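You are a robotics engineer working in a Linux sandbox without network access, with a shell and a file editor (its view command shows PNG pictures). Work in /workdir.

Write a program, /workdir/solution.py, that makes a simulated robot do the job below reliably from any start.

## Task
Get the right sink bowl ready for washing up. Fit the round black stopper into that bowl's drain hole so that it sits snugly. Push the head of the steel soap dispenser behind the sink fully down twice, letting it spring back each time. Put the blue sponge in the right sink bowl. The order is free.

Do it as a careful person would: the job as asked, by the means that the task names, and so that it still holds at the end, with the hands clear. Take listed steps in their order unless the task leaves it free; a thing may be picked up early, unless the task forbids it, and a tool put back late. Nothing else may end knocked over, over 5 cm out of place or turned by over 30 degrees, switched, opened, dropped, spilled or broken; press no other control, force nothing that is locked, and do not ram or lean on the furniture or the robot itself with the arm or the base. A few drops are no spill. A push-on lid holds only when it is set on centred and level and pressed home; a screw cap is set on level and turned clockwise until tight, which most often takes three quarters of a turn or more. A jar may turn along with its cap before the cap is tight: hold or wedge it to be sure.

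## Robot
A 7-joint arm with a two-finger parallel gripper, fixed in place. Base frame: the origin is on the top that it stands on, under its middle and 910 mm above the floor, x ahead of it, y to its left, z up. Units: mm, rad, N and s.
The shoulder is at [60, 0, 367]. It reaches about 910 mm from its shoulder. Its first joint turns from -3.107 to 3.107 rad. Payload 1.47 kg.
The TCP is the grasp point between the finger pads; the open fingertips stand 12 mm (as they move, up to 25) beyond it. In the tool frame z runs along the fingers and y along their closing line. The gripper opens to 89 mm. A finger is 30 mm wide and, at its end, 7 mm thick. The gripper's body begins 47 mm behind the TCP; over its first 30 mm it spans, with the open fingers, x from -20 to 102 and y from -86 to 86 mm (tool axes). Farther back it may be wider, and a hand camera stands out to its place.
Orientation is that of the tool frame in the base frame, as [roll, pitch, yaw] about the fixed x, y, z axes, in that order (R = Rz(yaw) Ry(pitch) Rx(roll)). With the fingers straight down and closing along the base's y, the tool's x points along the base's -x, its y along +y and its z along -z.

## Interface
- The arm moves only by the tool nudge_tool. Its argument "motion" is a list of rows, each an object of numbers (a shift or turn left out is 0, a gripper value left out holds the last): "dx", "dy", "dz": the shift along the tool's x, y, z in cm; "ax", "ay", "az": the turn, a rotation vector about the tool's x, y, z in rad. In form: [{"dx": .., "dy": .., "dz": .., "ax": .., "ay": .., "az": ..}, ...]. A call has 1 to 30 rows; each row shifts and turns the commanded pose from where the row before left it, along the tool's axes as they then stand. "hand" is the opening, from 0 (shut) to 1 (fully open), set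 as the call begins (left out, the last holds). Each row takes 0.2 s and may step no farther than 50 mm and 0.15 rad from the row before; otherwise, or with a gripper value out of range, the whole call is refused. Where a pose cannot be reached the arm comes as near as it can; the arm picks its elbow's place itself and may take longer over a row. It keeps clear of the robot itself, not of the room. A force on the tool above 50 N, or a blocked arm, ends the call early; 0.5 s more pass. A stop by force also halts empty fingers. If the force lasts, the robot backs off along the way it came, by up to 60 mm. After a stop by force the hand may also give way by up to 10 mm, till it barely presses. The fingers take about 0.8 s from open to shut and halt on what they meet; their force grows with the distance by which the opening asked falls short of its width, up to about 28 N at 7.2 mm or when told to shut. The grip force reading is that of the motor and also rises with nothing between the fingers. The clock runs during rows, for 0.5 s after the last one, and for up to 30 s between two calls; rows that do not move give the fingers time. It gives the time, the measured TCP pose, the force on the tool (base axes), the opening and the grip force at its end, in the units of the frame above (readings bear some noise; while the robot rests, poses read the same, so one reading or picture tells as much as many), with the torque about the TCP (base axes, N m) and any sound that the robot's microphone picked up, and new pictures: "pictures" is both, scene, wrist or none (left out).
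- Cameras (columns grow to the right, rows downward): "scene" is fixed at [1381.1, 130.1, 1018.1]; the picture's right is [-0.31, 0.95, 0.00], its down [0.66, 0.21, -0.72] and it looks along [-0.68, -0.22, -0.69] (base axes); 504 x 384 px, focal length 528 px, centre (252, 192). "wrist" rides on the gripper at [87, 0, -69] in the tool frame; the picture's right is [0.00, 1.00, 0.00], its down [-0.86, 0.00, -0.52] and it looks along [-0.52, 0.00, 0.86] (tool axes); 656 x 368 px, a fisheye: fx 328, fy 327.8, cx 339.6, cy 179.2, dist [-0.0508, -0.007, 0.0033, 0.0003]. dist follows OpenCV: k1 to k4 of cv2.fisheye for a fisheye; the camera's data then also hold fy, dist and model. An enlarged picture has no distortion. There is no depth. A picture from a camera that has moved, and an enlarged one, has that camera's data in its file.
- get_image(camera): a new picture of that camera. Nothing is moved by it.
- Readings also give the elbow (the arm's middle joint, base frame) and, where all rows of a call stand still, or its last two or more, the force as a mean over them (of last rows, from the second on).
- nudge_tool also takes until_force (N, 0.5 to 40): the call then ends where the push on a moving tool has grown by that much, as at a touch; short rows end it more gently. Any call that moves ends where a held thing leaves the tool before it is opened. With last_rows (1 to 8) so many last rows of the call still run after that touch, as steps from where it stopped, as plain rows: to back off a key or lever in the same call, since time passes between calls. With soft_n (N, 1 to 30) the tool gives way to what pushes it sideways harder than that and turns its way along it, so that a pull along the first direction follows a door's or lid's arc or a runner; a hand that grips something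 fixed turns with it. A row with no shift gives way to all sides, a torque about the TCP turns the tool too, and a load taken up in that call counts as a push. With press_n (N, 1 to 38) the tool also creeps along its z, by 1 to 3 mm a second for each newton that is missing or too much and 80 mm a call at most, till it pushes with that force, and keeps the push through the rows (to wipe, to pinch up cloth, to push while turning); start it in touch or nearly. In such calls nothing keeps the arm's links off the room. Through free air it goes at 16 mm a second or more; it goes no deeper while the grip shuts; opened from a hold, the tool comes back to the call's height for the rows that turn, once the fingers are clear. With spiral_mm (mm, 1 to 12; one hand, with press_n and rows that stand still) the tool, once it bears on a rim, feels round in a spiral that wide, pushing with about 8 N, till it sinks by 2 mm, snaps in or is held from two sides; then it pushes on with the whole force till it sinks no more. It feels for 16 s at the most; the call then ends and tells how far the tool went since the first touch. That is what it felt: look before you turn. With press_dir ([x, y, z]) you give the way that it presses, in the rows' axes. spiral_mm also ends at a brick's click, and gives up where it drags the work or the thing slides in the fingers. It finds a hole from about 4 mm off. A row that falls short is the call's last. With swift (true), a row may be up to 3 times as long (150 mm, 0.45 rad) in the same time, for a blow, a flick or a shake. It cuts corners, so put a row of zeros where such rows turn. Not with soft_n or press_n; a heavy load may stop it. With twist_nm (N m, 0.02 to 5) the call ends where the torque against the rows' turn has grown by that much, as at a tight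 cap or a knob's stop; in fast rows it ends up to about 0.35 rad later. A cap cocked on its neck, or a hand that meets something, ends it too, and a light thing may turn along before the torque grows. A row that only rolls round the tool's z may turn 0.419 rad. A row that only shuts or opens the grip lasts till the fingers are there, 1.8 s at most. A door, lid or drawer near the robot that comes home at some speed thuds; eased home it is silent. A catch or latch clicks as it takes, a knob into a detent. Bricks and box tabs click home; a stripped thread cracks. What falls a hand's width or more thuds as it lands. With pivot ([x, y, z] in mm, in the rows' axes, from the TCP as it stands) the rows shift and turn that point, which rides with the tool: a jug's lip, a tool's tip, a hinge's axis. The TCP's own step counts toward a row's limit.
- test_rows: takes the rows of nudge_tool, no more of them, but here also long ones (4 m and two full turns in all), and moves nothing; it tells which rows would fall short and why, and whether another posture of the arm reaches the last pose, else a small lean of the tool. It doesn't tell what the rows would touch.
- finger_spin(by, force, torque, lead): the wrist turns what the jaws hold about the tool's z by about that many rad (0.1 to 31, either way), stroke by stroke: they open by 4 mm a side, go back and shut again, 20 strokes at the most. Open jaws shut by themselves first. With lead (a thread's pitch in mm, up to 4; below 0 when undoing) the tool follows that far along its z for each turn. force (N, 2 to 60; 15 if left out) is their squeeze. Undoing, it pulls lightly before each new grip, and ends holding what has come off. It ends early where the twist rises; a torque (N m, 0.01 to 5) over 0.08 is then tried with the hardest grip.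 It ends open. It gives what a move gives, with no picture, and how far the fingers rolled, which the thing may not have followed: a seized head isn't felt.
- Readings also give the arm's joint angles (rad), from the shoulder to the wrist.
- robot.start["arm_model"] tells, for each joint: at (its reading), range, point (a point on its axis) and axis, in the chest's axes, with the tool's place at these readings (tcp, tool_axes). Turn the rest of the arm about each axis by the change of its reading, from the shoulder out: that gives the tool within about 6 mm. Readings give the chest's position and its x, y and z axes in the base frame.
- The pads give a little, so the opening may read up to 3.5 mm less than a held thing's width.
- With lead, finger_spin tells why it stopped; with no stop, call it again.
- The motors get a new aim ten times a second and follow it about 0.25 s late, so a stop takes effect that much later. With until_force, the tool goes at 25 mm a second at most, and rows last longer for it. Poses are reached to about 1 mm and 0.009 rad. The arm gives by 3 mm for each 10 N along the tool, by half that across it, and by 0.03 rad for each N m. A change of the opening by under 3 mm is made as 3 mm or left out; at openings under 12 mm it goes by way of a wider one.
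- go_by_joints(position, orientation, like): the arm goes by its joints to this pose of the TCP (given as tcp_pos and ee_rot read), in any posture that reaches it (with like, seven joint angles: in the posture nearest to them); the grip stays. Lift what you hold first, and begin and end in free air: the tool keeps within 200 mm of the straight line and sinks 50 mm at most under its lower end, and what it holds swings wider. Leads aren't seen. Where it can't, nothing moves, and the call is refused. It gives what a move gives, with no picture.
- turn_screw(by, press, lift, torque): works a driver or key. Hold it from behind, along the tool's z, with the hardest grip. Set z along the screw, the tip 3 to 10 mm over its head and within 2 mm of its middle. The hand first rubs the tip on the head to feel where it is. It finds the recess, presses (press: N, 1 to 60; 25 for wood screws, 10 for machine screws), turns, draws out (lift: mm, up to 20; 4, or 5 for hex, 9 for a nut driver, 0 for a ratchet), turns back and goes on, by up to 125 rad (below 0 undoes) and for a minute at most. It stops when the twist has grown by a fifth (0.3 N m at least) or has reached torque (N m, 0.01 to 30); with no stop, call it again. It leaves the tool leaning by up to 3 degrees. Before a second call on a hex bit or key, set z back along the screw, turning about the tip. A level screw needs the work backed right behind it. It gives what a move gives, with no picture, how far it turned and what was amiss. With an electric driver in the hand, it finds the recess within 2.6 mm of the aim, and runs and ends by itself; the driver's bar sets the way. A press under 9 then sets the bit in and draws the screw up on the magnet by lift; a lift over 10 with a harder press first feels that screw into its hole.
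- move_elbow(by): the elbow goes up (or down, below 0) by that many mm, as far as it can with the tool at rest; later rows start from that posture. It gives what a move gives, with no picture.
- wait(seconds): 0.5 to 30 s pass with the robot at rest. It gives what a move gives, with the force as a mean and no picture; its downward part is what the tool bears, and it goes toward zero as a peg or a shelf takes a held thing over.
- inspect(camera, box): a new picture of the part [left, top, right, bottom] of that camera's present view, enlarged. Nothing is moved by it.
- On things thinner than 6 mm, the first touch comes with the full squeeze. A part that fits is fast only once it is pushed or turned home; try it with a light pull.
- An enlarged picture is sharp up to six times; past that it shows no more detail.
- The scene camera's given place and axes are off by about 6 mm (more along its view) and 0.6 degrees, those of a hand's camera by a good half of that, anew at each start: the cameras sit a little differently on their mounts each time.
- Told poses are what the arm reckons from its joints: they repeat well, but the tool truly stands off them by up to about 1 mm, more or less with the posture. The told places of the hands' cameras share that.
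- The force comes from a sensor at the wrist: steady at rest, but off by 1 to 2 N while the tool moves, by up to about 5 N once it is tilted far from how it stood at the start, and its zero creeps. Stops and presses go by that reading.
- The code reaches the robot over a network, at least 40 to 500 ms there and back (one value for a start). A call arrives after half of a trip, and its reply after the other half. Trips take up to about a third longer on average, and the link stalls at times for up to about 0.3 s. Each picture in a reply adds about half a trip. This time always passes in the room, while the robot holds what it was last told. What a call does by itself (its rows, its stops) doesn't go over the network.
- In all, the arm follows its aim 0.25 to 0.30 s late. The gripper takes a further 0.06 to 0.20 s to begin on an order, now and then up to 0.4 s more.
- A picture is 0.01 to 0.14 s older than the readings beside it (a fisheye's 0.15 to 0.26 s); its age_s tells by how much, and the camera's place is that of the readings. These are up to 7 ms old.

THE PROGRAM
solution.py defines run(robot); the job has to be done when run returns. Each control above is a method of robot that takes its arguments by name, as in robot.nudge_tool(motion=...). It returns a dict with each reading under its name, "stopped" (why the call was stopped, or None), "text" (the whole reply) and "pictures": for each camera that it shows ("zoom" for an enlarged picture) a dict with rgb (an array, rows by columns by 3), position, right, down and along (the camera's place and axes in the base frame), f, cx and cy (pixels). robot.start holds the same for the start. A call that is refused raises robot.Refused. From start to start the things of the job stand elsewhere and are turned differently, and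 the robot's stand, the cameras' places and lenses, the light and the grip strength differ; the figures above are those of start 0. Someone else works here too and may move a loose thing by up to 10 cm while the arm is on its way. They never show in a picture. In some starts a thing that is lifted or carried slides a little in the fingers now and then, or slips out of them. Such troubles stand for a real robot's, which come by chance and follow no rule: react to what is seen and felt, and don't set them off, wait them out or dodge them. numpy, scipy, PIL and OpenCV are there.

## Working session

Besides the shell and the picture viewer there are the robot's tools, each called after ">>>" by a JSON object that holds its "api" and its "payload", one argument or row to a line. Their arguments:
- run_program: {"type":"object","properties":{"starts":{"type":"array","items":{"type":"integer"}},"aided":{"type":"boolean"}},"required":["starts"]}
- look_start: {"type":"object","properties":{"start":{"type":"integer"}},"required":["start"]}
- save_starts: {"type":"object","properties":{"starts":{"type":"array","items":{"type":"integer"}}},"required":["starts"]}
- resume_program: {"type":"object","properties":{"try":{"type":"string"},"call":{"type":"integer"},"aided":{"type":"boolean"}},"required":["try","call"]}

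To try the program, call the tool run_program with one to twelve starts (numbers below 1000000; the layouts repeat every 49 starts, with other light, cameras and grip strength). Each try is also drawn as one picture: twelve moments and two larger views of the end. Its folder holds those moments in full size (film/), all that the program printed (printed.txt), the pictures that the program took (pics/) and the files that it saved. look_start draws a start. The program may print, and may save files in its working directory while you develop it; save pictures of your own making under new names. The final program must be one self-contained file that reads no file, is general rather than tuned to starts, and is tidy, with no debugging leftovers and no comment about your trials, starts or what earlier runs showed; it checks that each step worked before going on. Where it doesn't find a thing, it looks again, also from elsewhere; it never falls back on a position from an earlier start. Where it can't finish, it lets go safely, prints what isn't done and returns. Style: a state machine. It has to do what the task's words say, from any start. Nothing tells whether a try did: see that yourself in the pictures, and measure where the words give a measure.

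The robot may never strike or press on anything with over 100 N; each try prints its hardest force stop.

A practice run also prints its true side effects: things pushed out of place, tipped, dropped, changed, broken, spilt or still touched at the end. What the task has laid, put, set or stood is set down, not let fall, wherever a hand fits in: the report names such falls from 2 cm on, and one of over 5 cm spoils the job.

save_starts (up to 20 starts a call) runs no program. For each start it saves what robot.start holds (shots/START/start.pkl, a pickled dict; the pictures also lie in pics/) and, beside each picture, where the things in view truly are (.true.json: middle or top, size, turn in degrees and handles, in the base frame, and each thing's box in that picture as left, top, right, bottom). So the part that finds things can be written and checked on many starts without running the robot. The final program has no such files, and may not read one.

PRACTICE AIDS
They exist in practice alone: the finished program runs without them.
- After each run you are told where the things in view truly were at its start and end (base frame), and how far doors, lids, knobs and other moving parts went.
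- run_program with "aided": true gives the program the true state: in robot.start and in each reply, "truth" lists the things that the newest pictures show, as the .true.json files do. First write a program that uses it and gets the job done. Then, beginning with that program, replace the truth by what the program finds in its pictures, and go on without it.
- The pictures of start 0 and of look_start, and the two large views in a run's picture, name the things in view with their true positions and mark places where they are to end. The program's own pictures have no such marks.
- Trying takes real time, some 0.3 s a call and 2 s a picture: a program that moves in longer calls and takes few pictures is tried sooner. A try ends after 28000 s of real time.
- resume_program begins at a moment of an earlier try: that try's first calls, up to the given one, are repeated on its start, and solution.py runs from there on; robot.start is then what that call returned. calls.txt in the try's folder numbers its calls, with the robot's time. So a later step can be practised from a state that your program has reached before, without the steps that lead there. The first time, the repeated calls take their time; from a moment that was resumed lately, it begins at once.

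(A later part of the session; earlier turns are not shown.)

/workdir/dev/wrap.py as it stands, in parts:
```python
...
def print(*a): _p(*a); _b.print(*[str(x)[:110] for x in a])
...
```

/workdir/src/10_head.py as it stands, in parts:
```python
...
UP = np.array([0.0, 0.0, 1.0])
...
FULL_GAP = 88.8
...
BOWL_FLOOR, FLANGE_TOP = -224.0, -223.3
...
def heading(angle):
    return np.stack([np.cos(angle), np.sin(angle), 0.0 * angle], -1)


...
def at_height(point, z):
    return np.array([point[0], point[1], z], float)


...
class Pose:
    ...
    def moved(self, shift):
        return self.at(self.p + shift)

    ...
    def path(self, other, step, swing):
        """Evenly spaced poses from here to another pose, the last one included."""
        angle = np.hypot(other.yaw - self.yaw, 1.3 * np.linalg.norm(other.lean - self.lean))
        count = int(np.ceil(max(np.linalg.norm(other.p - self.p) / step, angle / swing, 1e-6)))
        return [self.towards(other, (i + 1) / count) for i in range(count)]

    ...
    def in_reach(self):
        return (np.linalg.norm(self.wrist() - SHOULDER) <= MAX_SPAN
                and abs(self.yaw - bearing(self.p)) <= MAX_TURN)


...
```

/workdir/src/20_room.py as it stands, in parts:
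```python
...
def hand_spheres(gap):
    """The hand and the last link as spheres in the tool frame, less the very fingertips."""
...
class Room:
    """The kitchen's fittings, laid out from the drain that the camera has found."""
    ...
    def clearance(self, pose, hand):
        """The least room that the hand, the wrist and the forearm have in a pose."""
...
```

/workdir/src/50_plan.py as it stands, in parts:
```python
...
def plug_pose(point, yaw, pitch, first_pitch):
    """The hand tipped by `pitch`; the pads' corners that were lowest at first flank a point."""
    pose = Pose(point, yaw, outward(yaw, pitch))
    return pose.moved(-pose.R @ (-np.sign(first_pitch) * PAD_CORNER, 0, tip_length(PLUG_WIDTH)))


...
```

```bash
cd /workdir && cat src/30_vision.py && cat dev/wrap.py dev/res.py dev/drop1.py dev/t7.py dev/sum.py
```

```text
# ---------------------------------------------------------------- vision

# The middle of a thing's top, its normal, the direction of its length (of the stopper: its
# fin), and the share of its outlines that the picture's edges bear out.
Fit = namedtuple("Fit", "centre normal length support")


class View:
    """A picture with its camera, corrected by the camera's shift and turn on its mount."""

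    def __init__(self, picture, camera="wrist", mount=np.zeros(6)):
        self.camera = camera
        left, _, right = np.linalg.svd(np.array([picture[k] for k in ("right", "down", "along")]))
        axes = left @ right
        self.origin = np.array(picture["position"], float) + axes.T @ mount[:3]
        self.axes = turn(mount[3:]).T @ axes
        self.focal = np.array([picture["f"], picture.get("fy", picture["f"])], float)
        self.middle = np.array([picture["cx"], picture["cy"]], float)
        self.fisheye = picture["dist"] if picture.get("model") == "fisheye" else None
        self.rgb = np.asarray(picture["rgb"], np.float32)
        self.size = np.array(self.rgb.shape[1::-1])
        self.grey = gaussian_filter(self.rgb.mean(2), 0.8)
        self.shade = np.log(self.grey + 12)
        red, _, blue = np.moveaxis(gaussian_filter(self.rgb, (1, 1, 0)), 2, 0)
        self.warmth = (red - blue) / (red + blue + 20)      # about -0.4 on the sponge

    def bulge(self, angle):
        return 1 + sum(k * angle ** (2 * i + 2) for i, k in enumerate(self.fisheye))

    def pixels(self, points):
        local = (np.asarray(points, float) - self.origin) @ self.axes.T
        if self.fisheye is None:
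            scale = 1 / np.maximum(local[..., 2], 1e-3)
        else:
            radius = np.maximum(np.hypot(local[..., 0], local[..., 1]), 1e-9)
            angle = np.minimum(np.arctan2(radius, local[..., 2]), 1.4)
            scale = angle * self.bulge(angle) / radius
        return self.middle + self.focal * local[..., :2] * scale[..., None]

    def sample(self, image, points):
        """The image's values where the points appear; NaN outside the picture."""
        uv = self.pixels(points) - 0.5
        return map_coordinates(image, [uv[..., 1], uv[..., 0]], order=1, cval=np.nan)

    def onto(self, point, z):
        """Where the line of sight through a point comes to a height."""
        sight = point - self.origin
        return self.origin + sight * (z - self.origin[2]) / sight[2]

    def box(self, point, radius):
        """The part of the picture that shows a ball, or None if its middle is not in view."""
        uv = self.pixels(point)
        if (uv < 0).any() or (uv > self.size).any():
            return None
        half = max(radius * self.focal[0] / np.linalg.norm(point - self.origin), 12)
        return [int(v) for v in np.r_[np.maximum(uv - half, 0), np.minimum(uv + half, self.size)]]


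def grid(centre, half_x, half_y, step, normal=UP):
    """Points of a plane, as rows along y and columns along x."""
    x, y = np.meshgrid(np.arange(-half_x, half_x + 1e-6, step), np.arange(-half_y, half_y + 1e-6, step))
    return centre + np.stack([x, y, 0 * x], -1) @ turn(tipping(normal)).T


def edge_field(plan, faint):
    """The edges of a plan view as complex numbers, of size 1 where they are well over `faint`."""
    dy, dx = np.gradient(gaussian_filter(plan, 0.8))
    slope = np.nan_to_num(dx + 1j * dy)
    return slope / np.hypot(np.abs(slope), faint)


def outline_scores(edges, step, outline, angle=0.0, signed=True):
    """How well the edges fit an outline about each pixel, with or without regard to its sign."""
    reach = step * (int((np.hypot(outline.half_x, outline.half_y) + outline.radius) / step) + 3)
    patch = grid(np.zeros(3), reach, reach, step) @ turn(angle * UP)
    distance = beyond(patch, *outline[:3]) / step
    dy, dx = np.gradient(distance)
    weight = np.exp(-distance ** 2 / 1.3)
    power = 1 if signed else 2
    field = (outline.sign * edges) ** power
    kernel = weight / weight.sum() * np.exp(1j * power * np.arctan2(dy, dx))
    return sum(cv2.filter2D(np.float32(part(field)), -1, np.float32(part(kernel)),
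                            borderType=cv2.BORDER_CONSTANT) for part in (np.real, np.imag))


def ring_scores(view, points, step, ring, normal=UP, faint=0.03, signed=True):
    """How well a ring of a thing fits, for the thing's top at each point of a grid."""
    plan = view.sample(view.shade, points + ring.height * normal)
    return outline_scores(edge_field(plan, faint), step, ring, signed=signed)


def peaks(scores, least, count):
    """The indices of the best local maxima of a score map."""
    tops = np.argwhere((scores == maximum_filter(scores, 15)) & (scores >= least))
    return sorted(map(tuple, tops), key=lambda top: -scores[top])[:count]


def fit_outlines(view, image, centre, frame, outlines, slack, widths=(3.0, 2.0, 1.2, 0.8)):
    """Fit a thing's outlines to the edges near them; `slack` is the tilt to be expected."""
    directions = heading(np.arange(96) * 2 * np.pi / 96)
    state = np.r_[centre, np.zeros(3)]

    def axes(values):
        return frame @ turn(values[3:])

    def edge_rays(outline, width):
        half = np.array([outline.half_x, outline.half_y, 0])
        outside = directions * (1.3 * half + outline.radius)
        core = np.clip(outside, -half, half)
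        radii = outline.radius + np.arange(-width - 0.5, width + 0.55, 0.1)
        spokes = core[:, None] + unit(outside - core)[:, None] * radii[:, None] + outline.height * UP
        spokes = state[:3] + spokes @ axes(state).T
        rise = outline.sign * gaussian_filter1d(view.sample(image, spokes), 2.0, axis=1, order=1)
        best = np.nan_to_num(rise).argmax(1)
        seen = np.isfinite(rise).all(1) & (best > 2) & (best < len(radii) - 3)
        return spokes[np.arange(len(spokes)), best][seen] - view.origin

    def misses(values, rays):
        eye = (view.origin - values[:3]) @ axes(values)
        local = [ray @ axes(values) for ray in rays]
        return [beyond(eye + ray * ((outline.height - eye[2]) / ray[:, 2:]), *outline[:3])
                for outline, ray in zip(outlines, local)]

    support = 0.0
    for width in widths:
        rays = [edge_rays(outline, width) for outline in outlines]
        if sum(len(ray) for ray in rays) < 20:
            support = 0.0
            break
        state = least_squares(
            lambda values: np.r_[np.concatenate(misses(values, rays)) / (0.25 * width),
                                 values[3:] / (slack, slack, 1.0)],
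            state, loss="cauchy", x_scale=[1, 1, 1, 0.02, 0.02, 0.02]).x
        hits = np.abs(np.concatenate(misses(state, rays))) < 0.44 * width
        support = hits.sum() / (len(directions) * len(outlines))
    return Fit(state[:3], axes(state)[:, 2], axes(state)[:, 0], support)


def spot_drains(view):
    """Candidates for the drain: a black hole in a bright flange, down at a bowl's floor."""
    points = grid(np.array([600.0, -150.0, FLANGE_TOP]), 450, 400, 2.0)
    hole, flange = (ring_scores(view, points, 2.0, ring) for ring in (DRAIN_HOLE, DRAIN_FLANGE))
    return [points[top] for top in peaks(0.6 * hole - 0.4 * flange, 0.55, 3)]


def measure_drain(view, guess):
    points = grid(guess, 90, 90, 1.0)
    for top in peaks(ring_scores(view, points, 1.0, DRAIN_HOLE, faint=0.1), 0.3, 1):
        fit = fit_outlines(view, view.grey, points[top], np.eye(3), [DRAIN_HOLE], 0.01)
        if fit.support > 0.6:
            return fit
    return None


def calibrate(sightings):
    """The drain's place and the camera's mounting error, from (view, fit) of the drain."""
    def misfits(values):
        drain, shift, twist = values[:3], values[3:6], turn(values[6:] / 1000)
        misses = [[(drain[2] - FLANGE_TOP) / 0.7], shift / (3, 3, 5), values[6:] / 5]
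        for view, fit in sightings:
            local = view.axes @ (fit.centre - view.origin)
            seen = view.origin + view.axes.T @ (shift + twist @ local)
            normal = view.axes.T @ twist @ view.axes @ fit.normal
            misses += [(seen - drain) / 0.45, normal[:2] / 0.002]
        return np.concatenate(misses)

    start = np.r_[sightings[0][1].centre, np.zeros(6)]
    values = least_squares(misfits, start, loss="soft_l1").x
    return values[:3], np.r_[values[3:6], values[6:] / 1000]


def surfaces(room, height, step):
    """Grids at a height over the counter and over the right bowl's floor, and where they hold."""
    counter = grid(room.spot(0, 20, height), 460, 340, step)
    floor = grid(at_height(room.middle, BOWL_FLOOR + height), 210, 210, step)
    return (counter, room.inside_bowl(counter) < 10), (floor, room.inside_bowl(floor) > 15)


def spot_stoppers(view, room):
    """Places where the stopper may lie, the likeliest first."""
    found = []
    for points, valid in surfaces(room, STOPPER_HEIGHT, 2.0):
        scores = valid * np.mean([ring_scores(view, points, 2.0, ring) for ring in STOPPER_RINGS], 0)
        found += [(scores[top], points[top]) for top in peaks(scores, 0.3, 3)]
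    return [point for _, point in sorted(found, key=lambda peak: -peak[0])]


def measure_rim(view, guess, reach, normal=UP):
    """The stopper's rings, sought within `reach` of a guess; None if nothing fits at all."""
    points = grid(guess, 50 + reach, 50 + reach, 1.0, normal)
    scores = sum(ring_scores(view, points, 1.0, ring, normal) for ring in STOPPER_RINGS)
    near = np.linalg.norm(points - guess, axis=2) <= reach
    fits = [fit_outlines(view, view.shade, points[top], turn(tipping(normal)), STOPPER_RINGS, 0.05)
            for top in peaks(scores * near, 0.2, 2)]
    return max(fits, key=lambda fit: fit.support, default=None)


def fin_direction(view, fit):
    """The direction of the straight fin across the stopper's cup, and how clearly it shows."""
    frame = turn(tipping(fit.normal))
    angles = np.radians(np.arange(180.0))
    along, across = np.linspace(-20, 20, 80), np.linspace(-2.6, 2.6, 27)
    local = (heading(angles)[:, None, None] * along[:, None, None]
             + heading(angles + np.pi / 2)[:, None, None] * across[:, None])
    strips = view.sample(view.shade, fit.centre + (local - FIN_DEPTH * UP) @ frame.T)
    sideways = np.nan_to_num(gaussian_filter(strips, (0, 1.5, 1.2), order=(0, 0, 1))) / 0.2
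    lengthways = np.nan_to_num(gaussian_filter(strips, (0, 0.6, 1.2), order=(0, 1, 0))) / 0.5
    straight = sideways / np.sqrt(sideways ** 2 + 4 * lengthways ** 2 + 0.04 ** 2)
    pieces = (straight.reshape(len(angles), 5, -1, len(across)).mean(2) ** 2).mean(2)
    scores = gaussian_filter1d(np.exp(np.log(pieces + 0.01).mean(1)), 1.5, mode="wrap")
    best = int(scores.argmax())
    rival = np.roll(scores, -best)[20:-20].max()
    return frame @ heading(angles[best]), float(scores[best] / rival)


def measure_stopper(view, guess, reach=25):
    """The upright stopper with its fin's direction, or None if it is not near the guess."""
    fit = measure_rim(view, guess, reach)
    if fit is None or fit.support < 0.58:
        return None
    fin, clarity = fin_direction(view, fit)
    if clarity < 1.5:
        return None
    sight = view.origin - fit.centre
    centre = fit.centre + RIM_THICKNESS * at_height(sight, 0.0) / sight[2]
    return Fit(centre, UP if fit.normal[2] > np.cos(0.035) else fit.normal, fin, fit.support)


def spot_overturned(view, room, least):
    """The middle of a stopper that lies on its face in the bowl, a plain dark disc; or None."""
    points = grid(at_height(room.middle, FLANGE_TOP + RIM_THICKNESS / 2), 180, 180, 1.5)
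    rim, *inner = (ring_scores(view, points, 1.5, ring) for ring in STOPPER_RINGS)
    valid = (room.inside_bowl(points) > 25) & (np.linalg.norm(points - room.drain, axis=2) > 20)
    for top in peaks(valid * (rim - np.maximum(np.mean(inner, 0), 0)), 0.55, 1):
        fit = fit_outlines(view, view.shade, points[top], np.eye(3), STOPPER_RINGS[:1], 0.01)
        if fit.support > least:
            return view.onto(fit.centre, points[top][2])
    return None


def measure_pump(views, middle, half):
    """The top of the pump's head: a small circle at the same place and height in every view."""
    found = []
    for rise in np.arange(-6.0, 6.1, 2.0) if len(views) > 1 else [0.0]:
        points = grid(middle + rise * UP, half[0], half[1], 0.5)
        each = [ring_scores(view, points, 0.5, PUMP_HEAD, faint=0.02, signed=False) for view in views]
        scores = (np.mean(each, 0) + np.min(each, 0)) / 2
        found += [(scores[top], points[top]) for top in peaks(scores, 0.3, 1)]
    return max(found, key=lambda peak: peak[0])[1] if found else None


def sponge_peaks(view, points, valid):
    """Places of a 2 mm grid with a blue top of the sponge's outline, as (score, point, angle)."""
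    plan = view.sample(view.warmth, points)
    edges, angles = edge_field(plan, 0.02), np.arange(36) * np.pi / 36
    scores = np.array([outline_scores(edges, 2.0, SPONGE_TOP, angle) for angle in angles])
    best = scores.max(0) * (valid & (cv2.blur(np.float32(plan < -0.16), (21, 21)) > 0.7))
    return [(best[top], points[top], angles[scores.argmax(0)[top]]) for top in peaks(best, 0.25, 2)]


def spot_sponges(view, room):
    """Places where the sponge may lie, the likeliest first."""
    found = [peak for points, valid in surfaces(room, SPONGE_HEIGHT, 2.0)
             for peak in sponge_peaks(view, points, valid)]
    return [point for _, point, _ in sorted(found, key=lambda peak: -peak[0])]


def measure_sponge(view, guess):
    """The sponge's top, or None if it is not near the guess."""
    fits = [fit_outlines(view, view.warmth, point, turn(angle * UP), [SPONGE_TOP], 0.1, (8, 5, 3, 2))
            for _, point, angle in sponge_peaks(view, grid(guess, 130, 130, 2.0), True)]
    return max((fit for fit in fits if fit.support > 0.55), key=lambda fit: fit.support, default=None)

# ======== development logging (not part of the final program)
import json as _json, builtins as _b, traceback as _tb
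np.set_printoptions(suppress=True, precision=1, linewidth=200)
_L = []
def _p(*a): _L.append(' '.join(str(x) for x in a))
def print(*a): _p(*a); _b.print(*[str(x)[:110] for x in a])
def _f(x):
    if isinstance(x, tuple) and hasattr(x, '_fields'): return type(x).__name__+'('+' '.join(_f(v) for v in x)+')'
    if isinstance(x, Pose): return 'Pose(%s yaw %.2f lean %s)' % (x.p, x.yaw, np.array2string(x.lean[:2], precision=2))
    if isinstance(x, (list, tuple)): return '['+' '.join(_f(v) for v in x)+']'
    if isinstance(x, np.ndarray): return np.array2string(x, precision=2 if np.abs(x).max() <= 1.01 else 1)
    if isinstance(x, float): return '%.2f' % x
    return str(x)
_S = {'truth': {}, 'n': 0, 'state': '', 'clock': 0, 'pics': []}
def _log(name, show=lambda r: r):
    if name not in globals(): return
    fn = globals()[name]
    def w(*a, **k):
        r = fn(*a, **k); _p('    ', name, '#%d' % _S['n'], _f(show(r))); return r
    globals()[name] = w
for _n in ('spot_stoppers','spot_sponges','measure_rim','measure_stopper','measure_pump','plan_sponge_grip','plan_sponge_rest','plan_sponge_drag','plan_stopper_drag','measure_sponge','spot_overturned','plan_stopper_turn'): _log(_n)
_log('calibrate', lambda r: (r[0], r[1][:3], r[1][3:]*1000)); _log('fin_direction', lambda r: r[1])
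class _R:
    def __init__(s, r): s.r = r; s.start = r.start; s.Refused = r.Refused
    def __getattr__(s, n):
        fn = getattr(s.r, n)
        def w(**k):
            k = _fault(s.r, n, k)
            d = fn(**k); _S['n'] += 1; _S['clock'] = d.get('clock', _S['clock'])
            if n == 'nudge_tool' and (d['stopped'] or _S['state'] in ('press_pump',) or len(k) > 1 and len(k['motion']) < 6):
                _p('       #%d' % _S['n'], d['tcp_pos'], 'F', d['contact_force'], 'gap', d['finger_gap'], d['finger_force'], *['%s=%.2f' % (a, b) for a, b in k.items() if a not in ('motion', 'press_dir')], (d['stopped'] or '')[:46])
            for t in d.get('truth') or []:
                if t['name'] in ('sink stopper', 'scrub sponge'):
                    key = [t['centre'], t.get('yaw'), t.get('tilt'), t.get('corners') and np.array(t['corners']).astype(int).tolist()]
                    if _S['truth'].get(t['name'], [0])[:3] != key[:3]: _p('     TRUE', t['name'][5:], *[str(v).replace(' ', '') for v in key if v is not None])
                    _S['truth'][t['name']] = key
            for c, pic in (d.get('pictures') or {}).items():
                _S['pics'].append(dict(n=_S['n'], state=_S['state'], cam=c, position=[float(v) for v in pic['position']], f=float(pic['f']), cx=float(pic['cx']), truth=dict(_S['truth']), mount=_S['job'].arm.mount.tolist()))
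            if 'leant' in d.get('text', ''): _p('LEANT', [l for l in d['text'].split('\n') if 'leant' in l], d['joint angles'], d['tcp_pos'])
            if 'sound' in d.get('text', ''): _p('       SOUND', [l for l in d['text'].split('\n') if 'sound' in l])
            return d
        return w
def _fault(r, n, k): return k
def _state(name):
    fn = getattr(Job, name)
    def w(self, *a):
        _S['state'] = name; _p('==', name, 't=%.0f' % _S['clock'], '#%d' % _S['n']); return fn(self, *a)
    setattr(Job, name, w)
for _n in [n for n in vars(Job) if n.split('_')[0] in ('find','grip','drag','carry','seat','check','press','lay','recover','withdraw','right','turn','nudge','centre','topple','flip') and n != 'check_hold']: _state(_n)
def run(robot):
    try:
        _S['job'] = Job(_R(robot)); _S['job'].run()
    except Exception:
        _p(_tb.format_exc()); raise
    finally:
        open('log.txt', 'w').write('\n'.join(_L) + '\n'); _json.dump(_S['pics'], open('meta.json', 'w'))

# ---- resume with the calibration of an earlier try
import re as _re
def _tp(self):
    line = _RES
    v = [float(x) for x in _re.findall(r'-?\d+\.?\d*', line.split('[[')[1])]
    self.room = Room(v[:3]); self.arm.mount = np.r_[v[3:6], np.array(v[6:9]) / 1000]
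    return 'next_part'
Job.take_posture = _tp
Job.PARTS = {"stopper": ("find_stopper", 5)}

# ---- experiment: let the stopper fall at random points of its way, again and again
_rng = np.random.default_rng(int(abs(hash(str(_S))) % 1000))
_orig_carry = Job.carry_stopper
Job.PARTS = {"stopper": ("find_stopper", 14)}
def _carry(self):
    arm, room = self.arm, self.room
    _S['drops'] = _S.get('drops', 0) + 1
    if _S['drops'] > 7: return _orig_carry(self)
    rng = np.random.default_rng(int(arm.pose.p[0] * 10) + _S['drops'])
    if arm.aim.p[2] < 0:
        arm.move(arm.aim.at(room.spot(0, 30, -150)), arm.aim.at(room.spot(0, 30, 50)), step=25.)
    a = room.spot(rng.uniform(-200, 130), 265, 49); b = np.clip(a, room.spot(-50, -30, 0), room.spot(50, 90, 49))
    y = rng.uniform(150, 225); drop = a + (b - a) * (265 - y) / 175
    arm.move(arm.aim.at(a), step=25.)
    arm.move(arm.aim.at(drop - 15 * unit(b - a)), step=22.)
    self.check_hold()
    arm.follow(arm.aim.path(arm.aim.at(b), 22, 0.1), hand=0.1)
    arm.rest(2.0); v = arm.view()
    _p('DROP at', drop - room.origin, '->', _S['truth'].get('sink stopper'))
    raise Setback('dropped')
Job.carry_stopper = _carry
import sys,time; sys.path.insert(0,'/workdir/dev')
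from h import *
def f(p): 
    th=np.linalg.norm(p.lean)*np.sign(p.lean@outward(p.yaw,1)); return '(%d,%d yaw %.1f th %.2f cl %d)'%(*(p.p-room.origin)[:2],p.yaw,th,room.clearance(p,hand_spheres(88.8)))
for Dx in (521,571,621,671):
    room=Room([Dx,-202,-223.3])
    for x,y in ((-26,43),(0,-69),(67,39),(-10,85),(-70,-40),(80,110),(80,-50)):
        t=time.time(); r=plan_stopper_turn(room.spot(x,y,-222),room); print(Dx,x,y,r and f(r[0])+f(r[1]),'%.1fs'%(time.time()-t))
import sys,glob,re
# short summary of runs: states and true positions
for run in sorted(glob.glob('/workdir/runs/%s_*'%sys.argv[1])):
    L=open(run+'/log.txt').read().split('\n'); out=[]
    for l in L:
        if l.startswith('== '): out.append(l.split()[1].replace('stopper','St').replace('sponge','Sp').replace('pump','P'))
        elif l and not l.startswith(' '): out.append('<<'+l[:75]+'>>')
    print(run.split('/')[-1],' '.join(out).replace('find_P press_P check_P press_P check_P','PUMP').replace('find_St grip_St carry_St seat_St press_St check_St','STOPPER').replace('find_Sp grip_Sp carry_Sp check_Sp','SPONGE').replace('<<Done: the stopper is seated, the pump pressed twice, the sponge in the bowl>>','DONE'))
```

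```bash
cd /workdir && ls runs && ls runs/019* && cat runs/019*/log.txt | tail -80 && cat runs/019*/printed.txt | tail -30
```

```text
002_start1
005_start6
006_start6
007_start6
008_start6
009_start6
010_start6
011_start0
012_start12
012_start15
012_start20
012_start3
012_start37
012_start41
012_start7
012_start9
013_start1
013_start2
013_start3
013_start4
013_start41
013_start5
013_start7
013_start9
014_start7
015_start60
015_start61
015_start62
015_start63
015_start64
015_start65
015_start66
015_start67
015_start68
015_start69
015_start70
015_start71
016_start63
016_start64
016_start66
016_start67
017_start63
017_start64
017_start66
017_start67
018_start66
019_start63
calls.txt
film
film.png
log.txt
meta.json
pics
printed.txt
solution.py
== find_stopper t=0 #0
     TRUE stopper [520.0,-271.0,-214.0] -162.0 177
     TRUE  sponge [631.0,-392.0,10.0] [[599,-445,13],[663,-445,13],[663,-339,13],[599,-339,18]]
     spot_stoppers #2 [[ 513.8 -171.7 -208.5] [ 403.8 -396.7   15.5]]
     measure_rim #3 Fit([ 526.8 -171.  -194.1] [-0.12 -0.04  0.99] [0.94 0.33 0.12] 0.32)
     measure_rim #4 Fit([ 407.4 -412.9    5.4] [-0.03  0.02  1.  ] [ 1.   -0.01  0.03] 0.30)
     measure_rim #5 Fit([ 518.1 -191.8 -239.1] [ 0.   -0.04  1.  ] [ 1.    0.01 -0.  ] 0.34)
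     spot_overturned #5 [ 517.2 -274.1 -221.9]
     spot_overturned #8 [ 519.4 -273.3 -221.9]
== turn_stopper t=174 #8
     plan_stopper_turn #8 [Pose([ 518.9 -274.  -196.6] yaw 0.96 lean [-0.49  0.34]) Pose([ 546.1  -67.5 -183.1] yaw 1.36 lean [ 1.08 -0.23])]
       #12 [519.1, -274.1, -194.8] F [0.9, 0.7, 2.5] gap 74.9 28.0 hand=0.71 
     TRUE stopper [521.0,-271.0,-214.0] -162.0 177
     TRUE stopper [548.0,-64.0,-149.0] 173.0 94
     TRUE stopper [550.0,-50.0,-152.0] 163.0 86
       #15 [547.3, -65.8, -181.5] F [0.8, 0.3, -0.3] gap 74.9 28.0 until_force=3.00 stopped in row 15: the force on the tool chang
     TRUE stopper [551.0,-48.0,-175.0] 162.0 85
LEANT ['the forearm leant on something, up to 20 N'] [-0.942, 1.808, 0.588, 1.115, 0.274, 0.988, -2.461] [547.3, -65.8, -181.5]
       #16 [547.8, -66.9, -181.2] F [0.7, 0.2, 0.2] gap 88.4 0.1 hand=1.00 
     TRUE stopper [549.0,-82.0,-216.0] 142.0 0
LEANT ['the forearm leant on something, up to 14 N'] [-0.941, 1.812, 0.588, 1.105, 0.272, 0.995, -2.461] [547.8, -66.9, -181.2]
       #17 [547.0, -67.7, -178.4] F [0.7, 0.1, 0.0] gap 88.4 0.2 stopped in row 2: the arm was blocked; the com
LEANT ['the forearm leant on something, up to 30 N'] [-0.949, 1.798, 0.588, 1.126, 0.274, 0.99, -2.461] [547.0, -67.7, -178.4]
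turn_stopper: a move was cut short (stopped in row 2: the arm was blocked; the commanded pose is now the measured one)
== recover t=196 #17
LEANT ['the forearm leant on something, up to 5 N'] [-0.949, 1.798, 0.588, 1.126, 0.274, 0.99, -2.461] [547.0, -67.6, -178.4]
       #19 [546.0, -76.4, -172.5] F [0.9, -0.1, 0.1] gap 88.4 0.0 stopped in row 3: the arm was blocked; the com
LEANT ['the forearm leant on something, up to 19 N'] [-0.962, 1.782, 0.583, 1.131, 0.271, 1.005, -2.457] [546.0, -76.4, -172.5]
recover: a move was cut short (stopped in row 3: the arm was blocked; the commanded pose is now the measured one)
== find_stopper t=199 #19
LEANT ['the forearm leant on something, up to 10 N'] [-0.517, 0.726, 0.03, 1.972, -0.044, 0.447, -1.822] [525.2, -245.7, 28.3]
     spot_stoppers #21 [[ 505.8 -273.7 -208.5]]
     measure_rim #22 Fit([ 508.9 -266.9 -184.5] [-0.02 -0.27  0.96] [ 0.99 -0.13 -0.01] 0.26)
     measure_rim #23 Fit([ 519.8 -200.3 -225.2] [-0.15  0.22  0.96] [ 0.42  0.9  -0.14] 0.48)
     spot_overturned #23 None
     spot_stoppers #25 [[ 547.8  -81.7 -208.5] [ 513.8 -173.7 -208.5]]
     measure_rim #26 Fit([ 548.8  -88.  -218.6] [-0.01  0.02  1.  ] [1.   0.   0.01] 0.50)
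     measure_rim #27 Fit([ 518.7 -195.5 -243.8] [ 0.03 -0.04  1.  ] [ 1.    0.04 -0.03] 0.43)
     measure_rim #28 Fit([ 518.1 -193.7 -241.2] [ 0.01 -0.03  1.  ] [ 1.    0.01 -0.01] 0.35)
     spot_overturned #28 None
     spot_stoppers #30 [[ 547.8  -81.7 -208.5]]
     measure_rim #31 Fit([ 548.9  -83.7 -214.7] [-0.    0.01  1.  ] [1. 0. 0.] 0.82)
     measure_rim #34 Fit([ 547.3  -83.5 -209. ] [0. 0. 1.] [ 1. -0. -0.] 0.94)
     fin_direction #34 2.86
     measure_stopper #34 Fit([ 548.   -82.7 -209. ] [0. 0. 1.] [ 0.63  0.78 -0.  ] 0.94)
== grip_stopper t=214 #34
       #36 [548.0, -83.2, -151.1] F [0.0, -0.1, -0.1] gap 8.8 0.2 hand=0.10 
     measure_rim #38 Fit([ 549.6  -80.8 -207.6] [-0.02 -0.03  1.  ] [ 1.   -0.01  0.02] 0.59)
       #41 [548.8, -83.1, -195.5] F [0.1, 0.1, -0.2] gap 8.8 0.0 until_force=3.50 stopped in row 14: the force on the tool chang
       #42 [548.8, -83.1, -195.6] F [-0.1, 0.1, -0.2] gap 2.9 24.9 hand=0.00 
     TRUE stopper [549.0,-82.0,-216.0] 141.0 0
     TRUE stopper [549.0,-82.0,-196.0] 141.0 0
== carry_stopper t=231 #43
     TRUE stopper [521.0,-202.0,-206.0] 141.0 0
== seat_stopper t=233 #44
     TRUE stopper [520.0,-201.0,-210.0] 141.0 0
       #46 [520.1, -202.4, -207.9] F [-0.1, -0.4, 0.4] gap 2.9 24.9 until_force=5.00 stopped in row 15: the force on the tool chang
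     TRUE stopper [521.0,-201.0,-228.0] 141.0 0
== press_stopper t=238 #46
       #47 [519.3, -202.2, -208.0] F [-0.4, -0.1, 0.4] gap 2.9 25.0 until_force=16.00 stopped in row 9: the force on the tool change
     TRUE stopper [520.0,-201.0,-228.0] 141.0 0
       #48 [519.5, -202.3, -207.8] F [-0.6, 0.2, 2.4] gap 8.1 0.1 hand=0.10 
     TRUE stopper [520.0,-201.0,-229.0] 141.0 0
     TRUE stopper [520.0,-201.0,-228.0] 141.0 0
== check_stopper t=243 #49
     measure_rim #52 Fit([ 517.6 -202.1 -221.8] [0. 0. 1.] [ 1. -0. -0.] 0.93)
     fin_direction #52 4.85
     measure_stopper #52 Fit([ 518.5 -202.5 -221.8] [0. 0. 1.] [ 0.63  0.78 -0.  ] 0.93)
== withdraw t=247 #52
Not done: the soap pump was pressed home 0 of 2 times
Not done: the sponge is not set down in the right bowl
turn_stopper: a move was cut short (stopped in row 2: the arm was blocked; the commanded pose is now the measu
recover: a move was cut short (stopped in row 3: the arm was blocked; the commanded pose is now the measured o
Not done: the soap pump was pressed home 0 of 2 times
Not done: the sponge is not set down in the right bowl
```

```bash
cd /workdir && cat runs/018_start66/log.txt | cut -c1-200 | tail -60; for r in 63 64 66 67; do echo; echo == $r; grep -n "DROP\|^==\|LEANT" runs/016_start$r/log.txt | cut -c1-150 | grep -v "grip_\|find_" ; done
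```

```text
== find_stopper t=0 #0
     TRUE stopper [545.0,-159.0,-216.0] 91.0 180
     TRUE  sponge [681.0,-392.0,10.0] [[649,-445,13],[713,-444,13],[713,-338,13],[649,-338,18]]
     spot_stoppers #2 [[ 568.1 -183.4 -208.5]]
     measure_rim #3 Fit([ 570.7 -196.8 -231.1] [-0.23  0.29  0.93] [ 0.31  0.93 -0.22] 0.32)
     measure_rim #4 Fit([ 572.3 -206.5 -242.8] [-0.06  0.12  0.99] [ 0.84  0.55 -0.01] 0.41)
     spot_overturned #4 [ 545.4 -157.7 -221.9]
     spot_overturned #7 [ 546.1 -159.5 -221.9]
== turn_stopper t=95 #7
     plan_stopper_turn #7 [Pose([ 545.8 -158.7 -196.6] yaw -1.22 lean [0.56 0.21]) Pose([ 570.5 -293.6 -159.5] yaw -1.62 lean [-1.1   0.05])]
       #11 [546.2, -158.2, -196.6] F [-0.2, 0.4, 0.2] gap 75.3 27.6 hand=0.71 
     TRUE stopper [546.0,-158.0,-216.0] 91.0 180
     TRUE stopper [570.0,-304.0,-132.0] -12.0 86
     TRUE stopper [569.0,-313.0,-132.0] -22.0 83
     TRUE stopper [570.0,-313.0,-168.0] -22.0 83
       #15 [571.0, -294.4, -170.4] F [0.2, 0.2, -0.1] gap 88.8 0.1 hand=1.00 
     TRUE stopper [559.0,-268.0,-216.0] -173.0 0
== find_stopper t=124 #16
     spot_stoppers #18 [[ 560.1 -269.4 -208.5] [ 574.1 -209.4 -208.5]]
     measure_rim #19 Fit([ 558.6 -268.4 -212.3] [0.01 0.01 1.  ] [ 1.    0.   -0.01] 0.93)
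     measure_rim #22 Fit([ 558.5 -267.5 -209.6] [0.01 0.   1.  ] [ 1.    0.   -0.01] 0.93)
     fin_direction #22 4.04
     measure_stopper #22 Fit([ 559.4 -268.  -209.6] [0. 0. 1.] [-0.12  0.99 -0.  ] 0.93)
== grip_stopper t=132 #22
     TRUE stopper [497.0,-253.0,-216.0] -153.0 0
     TRUE stopper [485.0,-243.0,-214.0] -154.0 2
     TRUE stopper [480.0,-239.0,-214.0] -154.0 3
     measure_rim #25 Fit([ 559.3 -273.7 -207.7] [ 0.04 -0.04  1.  ] [ 1.    0.03 -0.03] 0.28)
grip_stopper: the stopper is no longer where it was
== recover t=137 #25
== find_stopper t=141 #27
     spot_stoppers #29 [[ 480.1 -241.4 -208.5]]
     measure_rim #30 Fit([ 480.8 -241.6 -210.6] [0.05 0.02 1.  ] [ 1.    0.07 -0.05] 0.88)
     measure_rim #33 Fit([ 479.9 -238.9 -208.4] [0.06 0.01 1.  ] [ 0.99  0.08 -0.06] 0.94)
     fin_direction #33 3.42
     measure_stopper #33 Fit([ 480.8 -239.4 -208.4] [0.06 0.01 1.  ] [-0.44  0.9   0.01] 0.94)
== grip_stopper t=148 #33
     measure_rim #36 Fit([ 480.7 -238.5 -206.3] [0.06 0.01 1.  ] [ 1.   -0.   -0.06] 0.67)
       #38 [482.5, -239.4, -193.7] F [-0.1, 0.3, 0.3] gap 8.4 0.0 until_force=3.50 stopped in row 13: the force on the tool chang
     TRUE stopper [481.0,-239.0,-214.0] -154.0 3
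       #39 [482.6, -239.3, -193.8] F [0.0, 0.3, -0.2] gap 2.7 25.0 hand=0.00 
     TRUE stopper [480.0,-239.0,-194.0] -154.0 3
== carry_stopper t=159 #40
     TRUE stopper [572.0,-202.0,-205.0] -154.0 0
== seat_stopper t=160 #41
     TRUE stopper [572.0,-202.0,-209.0] -154.0 0
       #43 [572.9, -202.9, -207.7] F [0.2, 0.5, 0.3] gap 2.7 25.0 until_force=5.00 stopped in row 17: the force on the tool chang
     TRUE stopper [573.0,-202.0,-228.0] -154.0 0
== press_stopper t=166 #43
       #44 [573.4, -202.8, -207.8] F [0.0, 0.2, 0.6] gap 2.7 25.1 until_force=16.00 stopped in row 10: the force on the tool chang
       #45 [571.9, -203.2, -207.7] F [0.0, 0.4, 0.0] gap 8.1 0.1 hand=0.10 
     TRUE stopper [573.0,-203.0,-229.0] -153.0 0
     TRUE stopper [573.0,-203.0,-228.0] -153.0 0
== check_stopper t=171 #46
     measure_rim #49 Fit([ 572.4 -202.7 -222. ] [ 0.01 -0.    1.  ] [ 1.   -0.   -0.01] 0.93)
     fin_direction #49 3.80
     measure_stopper #49 Fit([ 573.4 -203.  -222. ] [0. 0. 1.] [-0.45  0.89  0.01] 0.93)
== withdraw t=173 #49
Not done: the soap pump was pressed home 0 of 2 times
Not done: the sponge is not set down in the right bowl

== 63
23:DROP at [-98.8 160.1  49. ] -> [[565.0, -274.0, -215.0], -108.0, 2, None]
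25:== recover t=51 #37
52:DROP at [-115.2  205.8   49. ] -> [[403.0, 12.0, 9.0], -111.0, 0, None]
54:== recover t=96 #69
81:DROP at [ 77.3 174.5  49. ] -> [[575.0, -72.0, -216.0], -135.0, 0, None]
83:== recover t=130 #96
105:DROP at [-86.8 166.3  49. ] -> [[520.0, -271.0, -214.0], -162.0, 177, None]
107:== recover t=161 #118
145:== recover t=195 #161
176:== recover t=224 #197
177:== withdraw t=229 #199

== 64
24:DROP at [ 75.  196.9  49. ] -> [[688.0, -163.0, -216.0], 129.0, 180, None]
26:== recover t=69 #40
68:== recover t=125 #89
99:== recover t=167 #125
130:== recover t=208 #161
131:== withdraw t=215 #163

== 66
23:DROP at [-98.9 204.   49. ] -> [[468.0, 15.0, 9.0], -73.0, 0, None]
25:== recover t=52 #37
51:DROP at [-27.6 154.5  49. ] -> [[545.0, -159.0, -216.0], 91.0, 180, None]
53:== recover t=84 #64
91:== recover t=117 #107
122:== recover t=148 #143
153:== recover t=177 #179
154:== withdraw t=182 #181

== 67
18:== recover t=47 #31
37:DROP at [-34.6 185.9  49. ] -> [[590.0, -108.0, -216.0], -148.0, 0, None]
39:== recover t=88 #54
58:DROP at [-62.3 214.3  49. ] -> [[560.0, 24.0, 9.0], -146.0, 0, None]
60:== recover t=126 #76
86:DROP at [-99.3 166.3  49. ] -> [[561.0, -184.0, -216.0], -173.0, 0, None]
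88:== recover t=170 #103
129:== recover t=234 #155
167:== recover t=307 #205
168:== withdraw t=312 #207
```

```bash
cd /workdir && cat dev/h.py dev/fk.py | head -120; tail -20 runs/019_start63/calls.txt
```

```text
import sys, json, glob, pickle, os
src=''.join(open(f).read() for f in sorted(glob.glob('/workdir/src/*.py')))
exec(compile(src,'sol','exec'))
np.set_printoptions(suppress=True,precision=2,linewidth=170)
def P(f):
    if f.endswith('.pkl'): return pickle.load(open(f,'rb'))['pic']
    f=f[:-4] if f.endswith('.png') else f
    d=json.load(open(f+'.json')); d['rgb']=cv2.imread(f+'.png')[:,:,::-1]; return d
def TR(s):
    T={}
    for c in('scene','wrist'):
        for t in json.load(open(f'/workdir/shots/{s}/pics/000_{c}.true.json'))['things']: T[t['name']]=t
    return T
import sys; sys.path.insert(0,'/workdir/dev')
from h import *
M=pickle.load(open('/workdir/shots/7/start.pkl','rb'))['arm_model']
def fk(q):
    R=np.eye(3); t=np.zeros(3); pts=[]; axs=[]
    for i in range(7):
        p=np.array(M['point'][i]); a=np.array(M['axis'][i])
        pts.append(R@p+t); axs.append(R@a)
        Ri=turn(a*(q[i]-M['at'][i])); t=R@(p-Ri@p)+t; R=R@Ri
    off=np.array([0,0,366.8])
    return np.array(pts)+off, np.array(axs), R@np.array(M['tcp'])+t+off, R@np.array(M['tool_axes']).T
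if __name__=='__main__':
  room=Room([671,-202,-223.3]); room.pump=np.array([669,-426,94.])
  for q,p in (([0.251, 1.67, -0.531, 1.079, 0.454, 0.236, 0.803],[718.7, -118.4, -156.4]),([0.237, 1.695, -0.538, 1.037, 0.449, 0.251, 0.812],[721.7, -121.0, -160.1]),([0.164, 1.84, -0.599, 0.792, 0.415, 0.328, 0.899],[733.7, -131.8, -180.4])):
    pts,axs,tcp,R=fk(q); print(pts[2:],axs[4:],tcp)
    pose=Pose(p,-0.89,[-0.35,-0.28,0]); print('model wrist',pose.wrist(), room.clearance(pose,hand_spheres(88.8)))
154 213.9 s inspect
155 220.8 s nudge_tool
156 222.1 s nudge_tool
157 222.2 s get_image
158 222.4 s inspect
159 223.8 s nudge_tool
160 224.9 s nudge_tool
161 228.4 s nudge_tool
162 229.8 s nudge_tool
163 231.3 s nudge_tool
164 233.4 s nudge_tool
165 234.4 s nudge_tool
166 238.1 s nudge_tool
167 240.5 s nudge_tool
168 241.8 s nudge_tool
169 243.4 s nudge_tool
170 247.3 s nudge_tool
171 247.4 s get_image
172 247.6 s inspect
173 251.1 s nudge_tool
```

```bash
cd /workdir && python3 dev/t7.py; cat > dev/t8.py <<'E'
import sys,time; sys.path.insert(0,'/workdir/dev')
from h import *
hand=hand_spheres(FULL_GAP)
for Dx in (521,571,621,671):
    room=Room([Dx,-202,-223.3])
    standing = at_height(room.middle, BOWL_FLOOR + 44.5)
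    for first,second in ((-0.6,1.1),(-0.6,1.0),(-0.7,1.0),(-0.7,0.9),(0.85,-0.85),(0.95,-0.75)):
        best=[]
        for yaw in np.arange(-3.1,3.1,0.1):
            for reach in (85,100,115,130,140):
                pose=plug_pose(standing+np.sign(second)*reach*heading(yaw),yaw,second,first)
                if pose.in_reach():
                    best.append((round(min(room.clearance(pose.moved(r*UP),hand) for r in (0,100,200))),round(yaw,1),reach))
        best.sort(reverse=True)
        print(Dx,first,second,[b for b in best if pose is not None and np.sin(b[1])*np.sign(second)<0][:3],'|',[b for b in best if np.sin(b[1])*np.sign(second)>0][:2])
E
python3 dev/t8.py | sed 's/np.float64//g'
```

```text
521 -26 43 (-26,43 yaw -1.1 th -0.60 cl 15)(27,134 yaw 1.3 th 1.10 cl 13) 0.1s
521 0 -69 (0,-69 yaw 1.4 th -0.60 cl 15)(25,135 yaw 1.4 th 1.10 cl 13) 0.1s
521 67 39 (67,39 yaw -2.0 th -0.60 cl 15)(22,-77 yaw -1.4 th 1.10 cl 12) 0.1s
521 -10 85 (-10,85 yaw -1.2 th -0.60 cl 15)(27,-76 yaw -1.4 th 1.10 cl 12) 0.1s
521 -70 -40 (-70,-40 yaw 0.3 th -0.60 cl 15)(28,134 yaw 1.3 th 1.10 cl 13) 0.1s
521 80 110 (80,110 yaw -2.1 th -0.60 cl 15)(29,134 yaw 1.3 th 1.10 cl 14) 0.1s
521 80 -50 (80,-50 yaw 1.9 th -0.60 cl 8)(29,-76 yaw -1.3 th 1.10 cl 11) 0.1s
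571 -26 43 (-26,43 yaw -1.2 th -0.60 cl 15)(0,-79 yaw -1.6 th 1.10 cl 10) 0.1s
571 0 -69 (0,-69 yaw 1.2 th -0.60 cl 15)(2,-79 yaw -1.6 th 1.10 cl 10) 0.1s
571 67 39 (67,39 yaw -2.2 th -0.60 cl 15)(3,-79 yaw -1.6 th 1.10 cl 10) 0.1s
571 -10 85 (-10,85 yaw -1.3 th -0.60 cl 15)(8,-79 yaw -1.5 th 1.10 cl 10) 0.1s
571 -70 -40 (-70,-40 yaw 0.2 th -0.60 cl 15)(0,-79 yaw -1.6 th 1.10 cl 10) 0.1s
571 80 110 (80,110 yaw -2.1 th -0.60 cl 15)(-5,-79 yaw -1.7 th 1.10 cl 11) 0.1s
571 80 -50 (80,-50 yaw 1.9 th -0.60 cl 10)(-10,-78 yaw -1.7 th 1.10 cl 11) 0.1s
621 -26 43 (-19,32 yaw -1.0 th 0.05 cl 20)(-3,74 yaw -1.0 th 0.05 cl 20) 0.1s
621 0 -69 (6,-58 yaw 1.0 th 0.05 cl 20)(-5,73 yaw -1.2 th 0.05 cl 20) 0.2s
621 67 39 (70,33 yaw -1.0 th 0.35 cl 20)(-9,91 yaw 1.4 th 0.35 cl 20) 0.1s
621 -10 85 None 0.2s
621 -70 -40 (-73,-45 yaw -2.2 th 0.35 cl 17)(-9,91 yaw 1.4 th 0.35 cl 20) 0.2s
621 80 110 None 0.1s
621 80 -50 None 0.0s
671 -26 43 (-19,33 yaw -1.0 th 0.05 cl 20)(-3,75 yaw -1.0 th 0.05 cl 20) 0.1s
671 0 -69 None 0.0s
671 67 39 None 0.0s
671 -10 85 None 0.2s
671 -70 -40 (-73,-45 yaw -2.1 th 0.35 cl 18)(-8,90 yaw 1.3 th 0.35 cl 9) 0.1s
671 80 110 None 0.0s
671 80 -50 None 0.0s
521 -0.6 1.1 [(22, (-1.7), 140), (21, (-1.6), 140), (20, (-1.5), 140)] | [(24, (1.8), 140), (22, (1.7), 140)]
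521 -0.6 1.0 [(32, (-1.6), 140), (28, (-1.5), 140), (28, (-1.7), 140)] | [(32, (2.1), 130), (32, (2.0), 130)]
521 -0.7 1.0 [(32, (-1.6), 140), (28, (-1.5), 140), (28, (-1.7), 140)] | [(32, (2.1), 130), (32, (2.0), 130)]
521 -0.7 0.9 [(35, (-1.6), 130), (35, (-1.7), 130), (35, (-1.8), 130)] | [(35, (2.2), 115), (35, (2.1), 115)]
521 0.85 -0.85 [(6, (2.0), 140), (6, (2.0), 130), (6, (1.9), 140)] | [(6, (-0.1), 140), (6, (-0.1), 130)]
521 0.95 -0.75 [(20, (2.0), 140), (20, (2.0), 130), (20, (1.9), 140)] | [(20, (-0.1), 140), (20, (-0.1), 130)]
571 -0.6 1.1 [(22, (-1.7), 140), (18, (-0.3), 140), (17, (-0.4), 140)] | [(9, (1.3), 140), (9, (0.1), 140)]
571 -0.6 1.0 [(28, (-1.7), 140), (26, (-0.4), 130), (26, (-1.6), 140)] | [(32, (1.6), 140), (31, (1.5), 140)]
571 -0.7 1.0 [(28, (-1.7), 140), (26, (-0.4), 130), (26, (-1.6), 140)] | [(32, (1.6), 140), (31, (1.5), 140)]
571 -0.7 0.9 [(35, (-1.7), 130), (33, (-1.6), 130), (33, (-1.8), 130)] | [(35, (1.8), 130), (35, (1.7), 130)]
571 0.85 -0.85 [(6, (2.0), 140), (6, (2.0), 130), (6, (1.9), 140)] | [(6, (-0.9), 140), (6, (-1.0), 140)]
571 0.95 -0.75 [(20, (2.0), 140), (20, (2.0), 130), (20, (1.9), 140)] | [(20, (-0.1), 140), (20, (-0.1), 130)]
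621 -0.6 1.1 [(13, (-0.4), 130), (9, (-0.3), 130), (6, (-0.2), 130)] | [(1, (0.1), 140), (-5, (0.2), 140)]
621 -0.6 1.0 [(20, (-0.2), 130), (19, (-1.6), 130), (17, (-0.1), 130)] | [(8, (0.1), 140), (3, (0.2), 140)]
621 -0.7 1.0 [(20, (-0.2), 130), (19, (-1.6), 130), (17, (-0.1), 130)] | [(8, (0.1), 140), (3, (0.2), 140)]
621 -0.7 0.9 [(35, (-1.7), 130), (31, (-1.8), 130), (28, (-1.6), 140)] | [(17, (1.2), 140), (14, (1.2), 130)]
621 0.85 -0.85 [(6, (2.0), 140), (6, (2.0), 130), (6, (1.9), 140)] | [(6, (-1.8), 140), (6, (-1.9), 140)]
621 0.95 -0.75 [(20, (1.9), 140), (20, (1.9), 130), (20, (1.8), 140)] | [(20, (-1.4), 140), (20, (-1.5), 140)]
671 -0.6 1.1 [(-28, (-0.4), 85), (-34, (-0.3), 85), (-38, (-0.2), 85)] | [(-40, (0.1), 85), (-46, (0.2), 85)]
671 -0.6 1.0 [(-24, (-1.1), 85), (-26, (-0.1), 85), (-33, (-0.4), 85)] | [(-34, (0.1), 85), (-43, (0.2), 85)]
671 -0.7 1.0 [(-24, (-1.1), 85), (-26, (-0.1), 85), (-33, (-0.4), 85)] | [(-34, (0.1), 85), (-43, (0.2), 85)]
671 -0.7 0.9 [(-9, (-1.2), 85), (-17, (-1.1), 85), (-18, (-1.0), 100)] | [(-29, (0.2), 100), (-31, (0.3), 100)]
671 0.85 -0.85 [(-2, (1.9), 85), (-9, (2.0), 85), (-10, (2.1), 100)] | [(-27, (-2.6), 100), (-28, (-2.7), 100)]
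671 0.95 -0.75 [(12, (1.8), 85), (7, (1.9), 85), (6, (2.0), 100)] | [(-14, (-2.5), 100), (-17, (-2.6), 100)]
```

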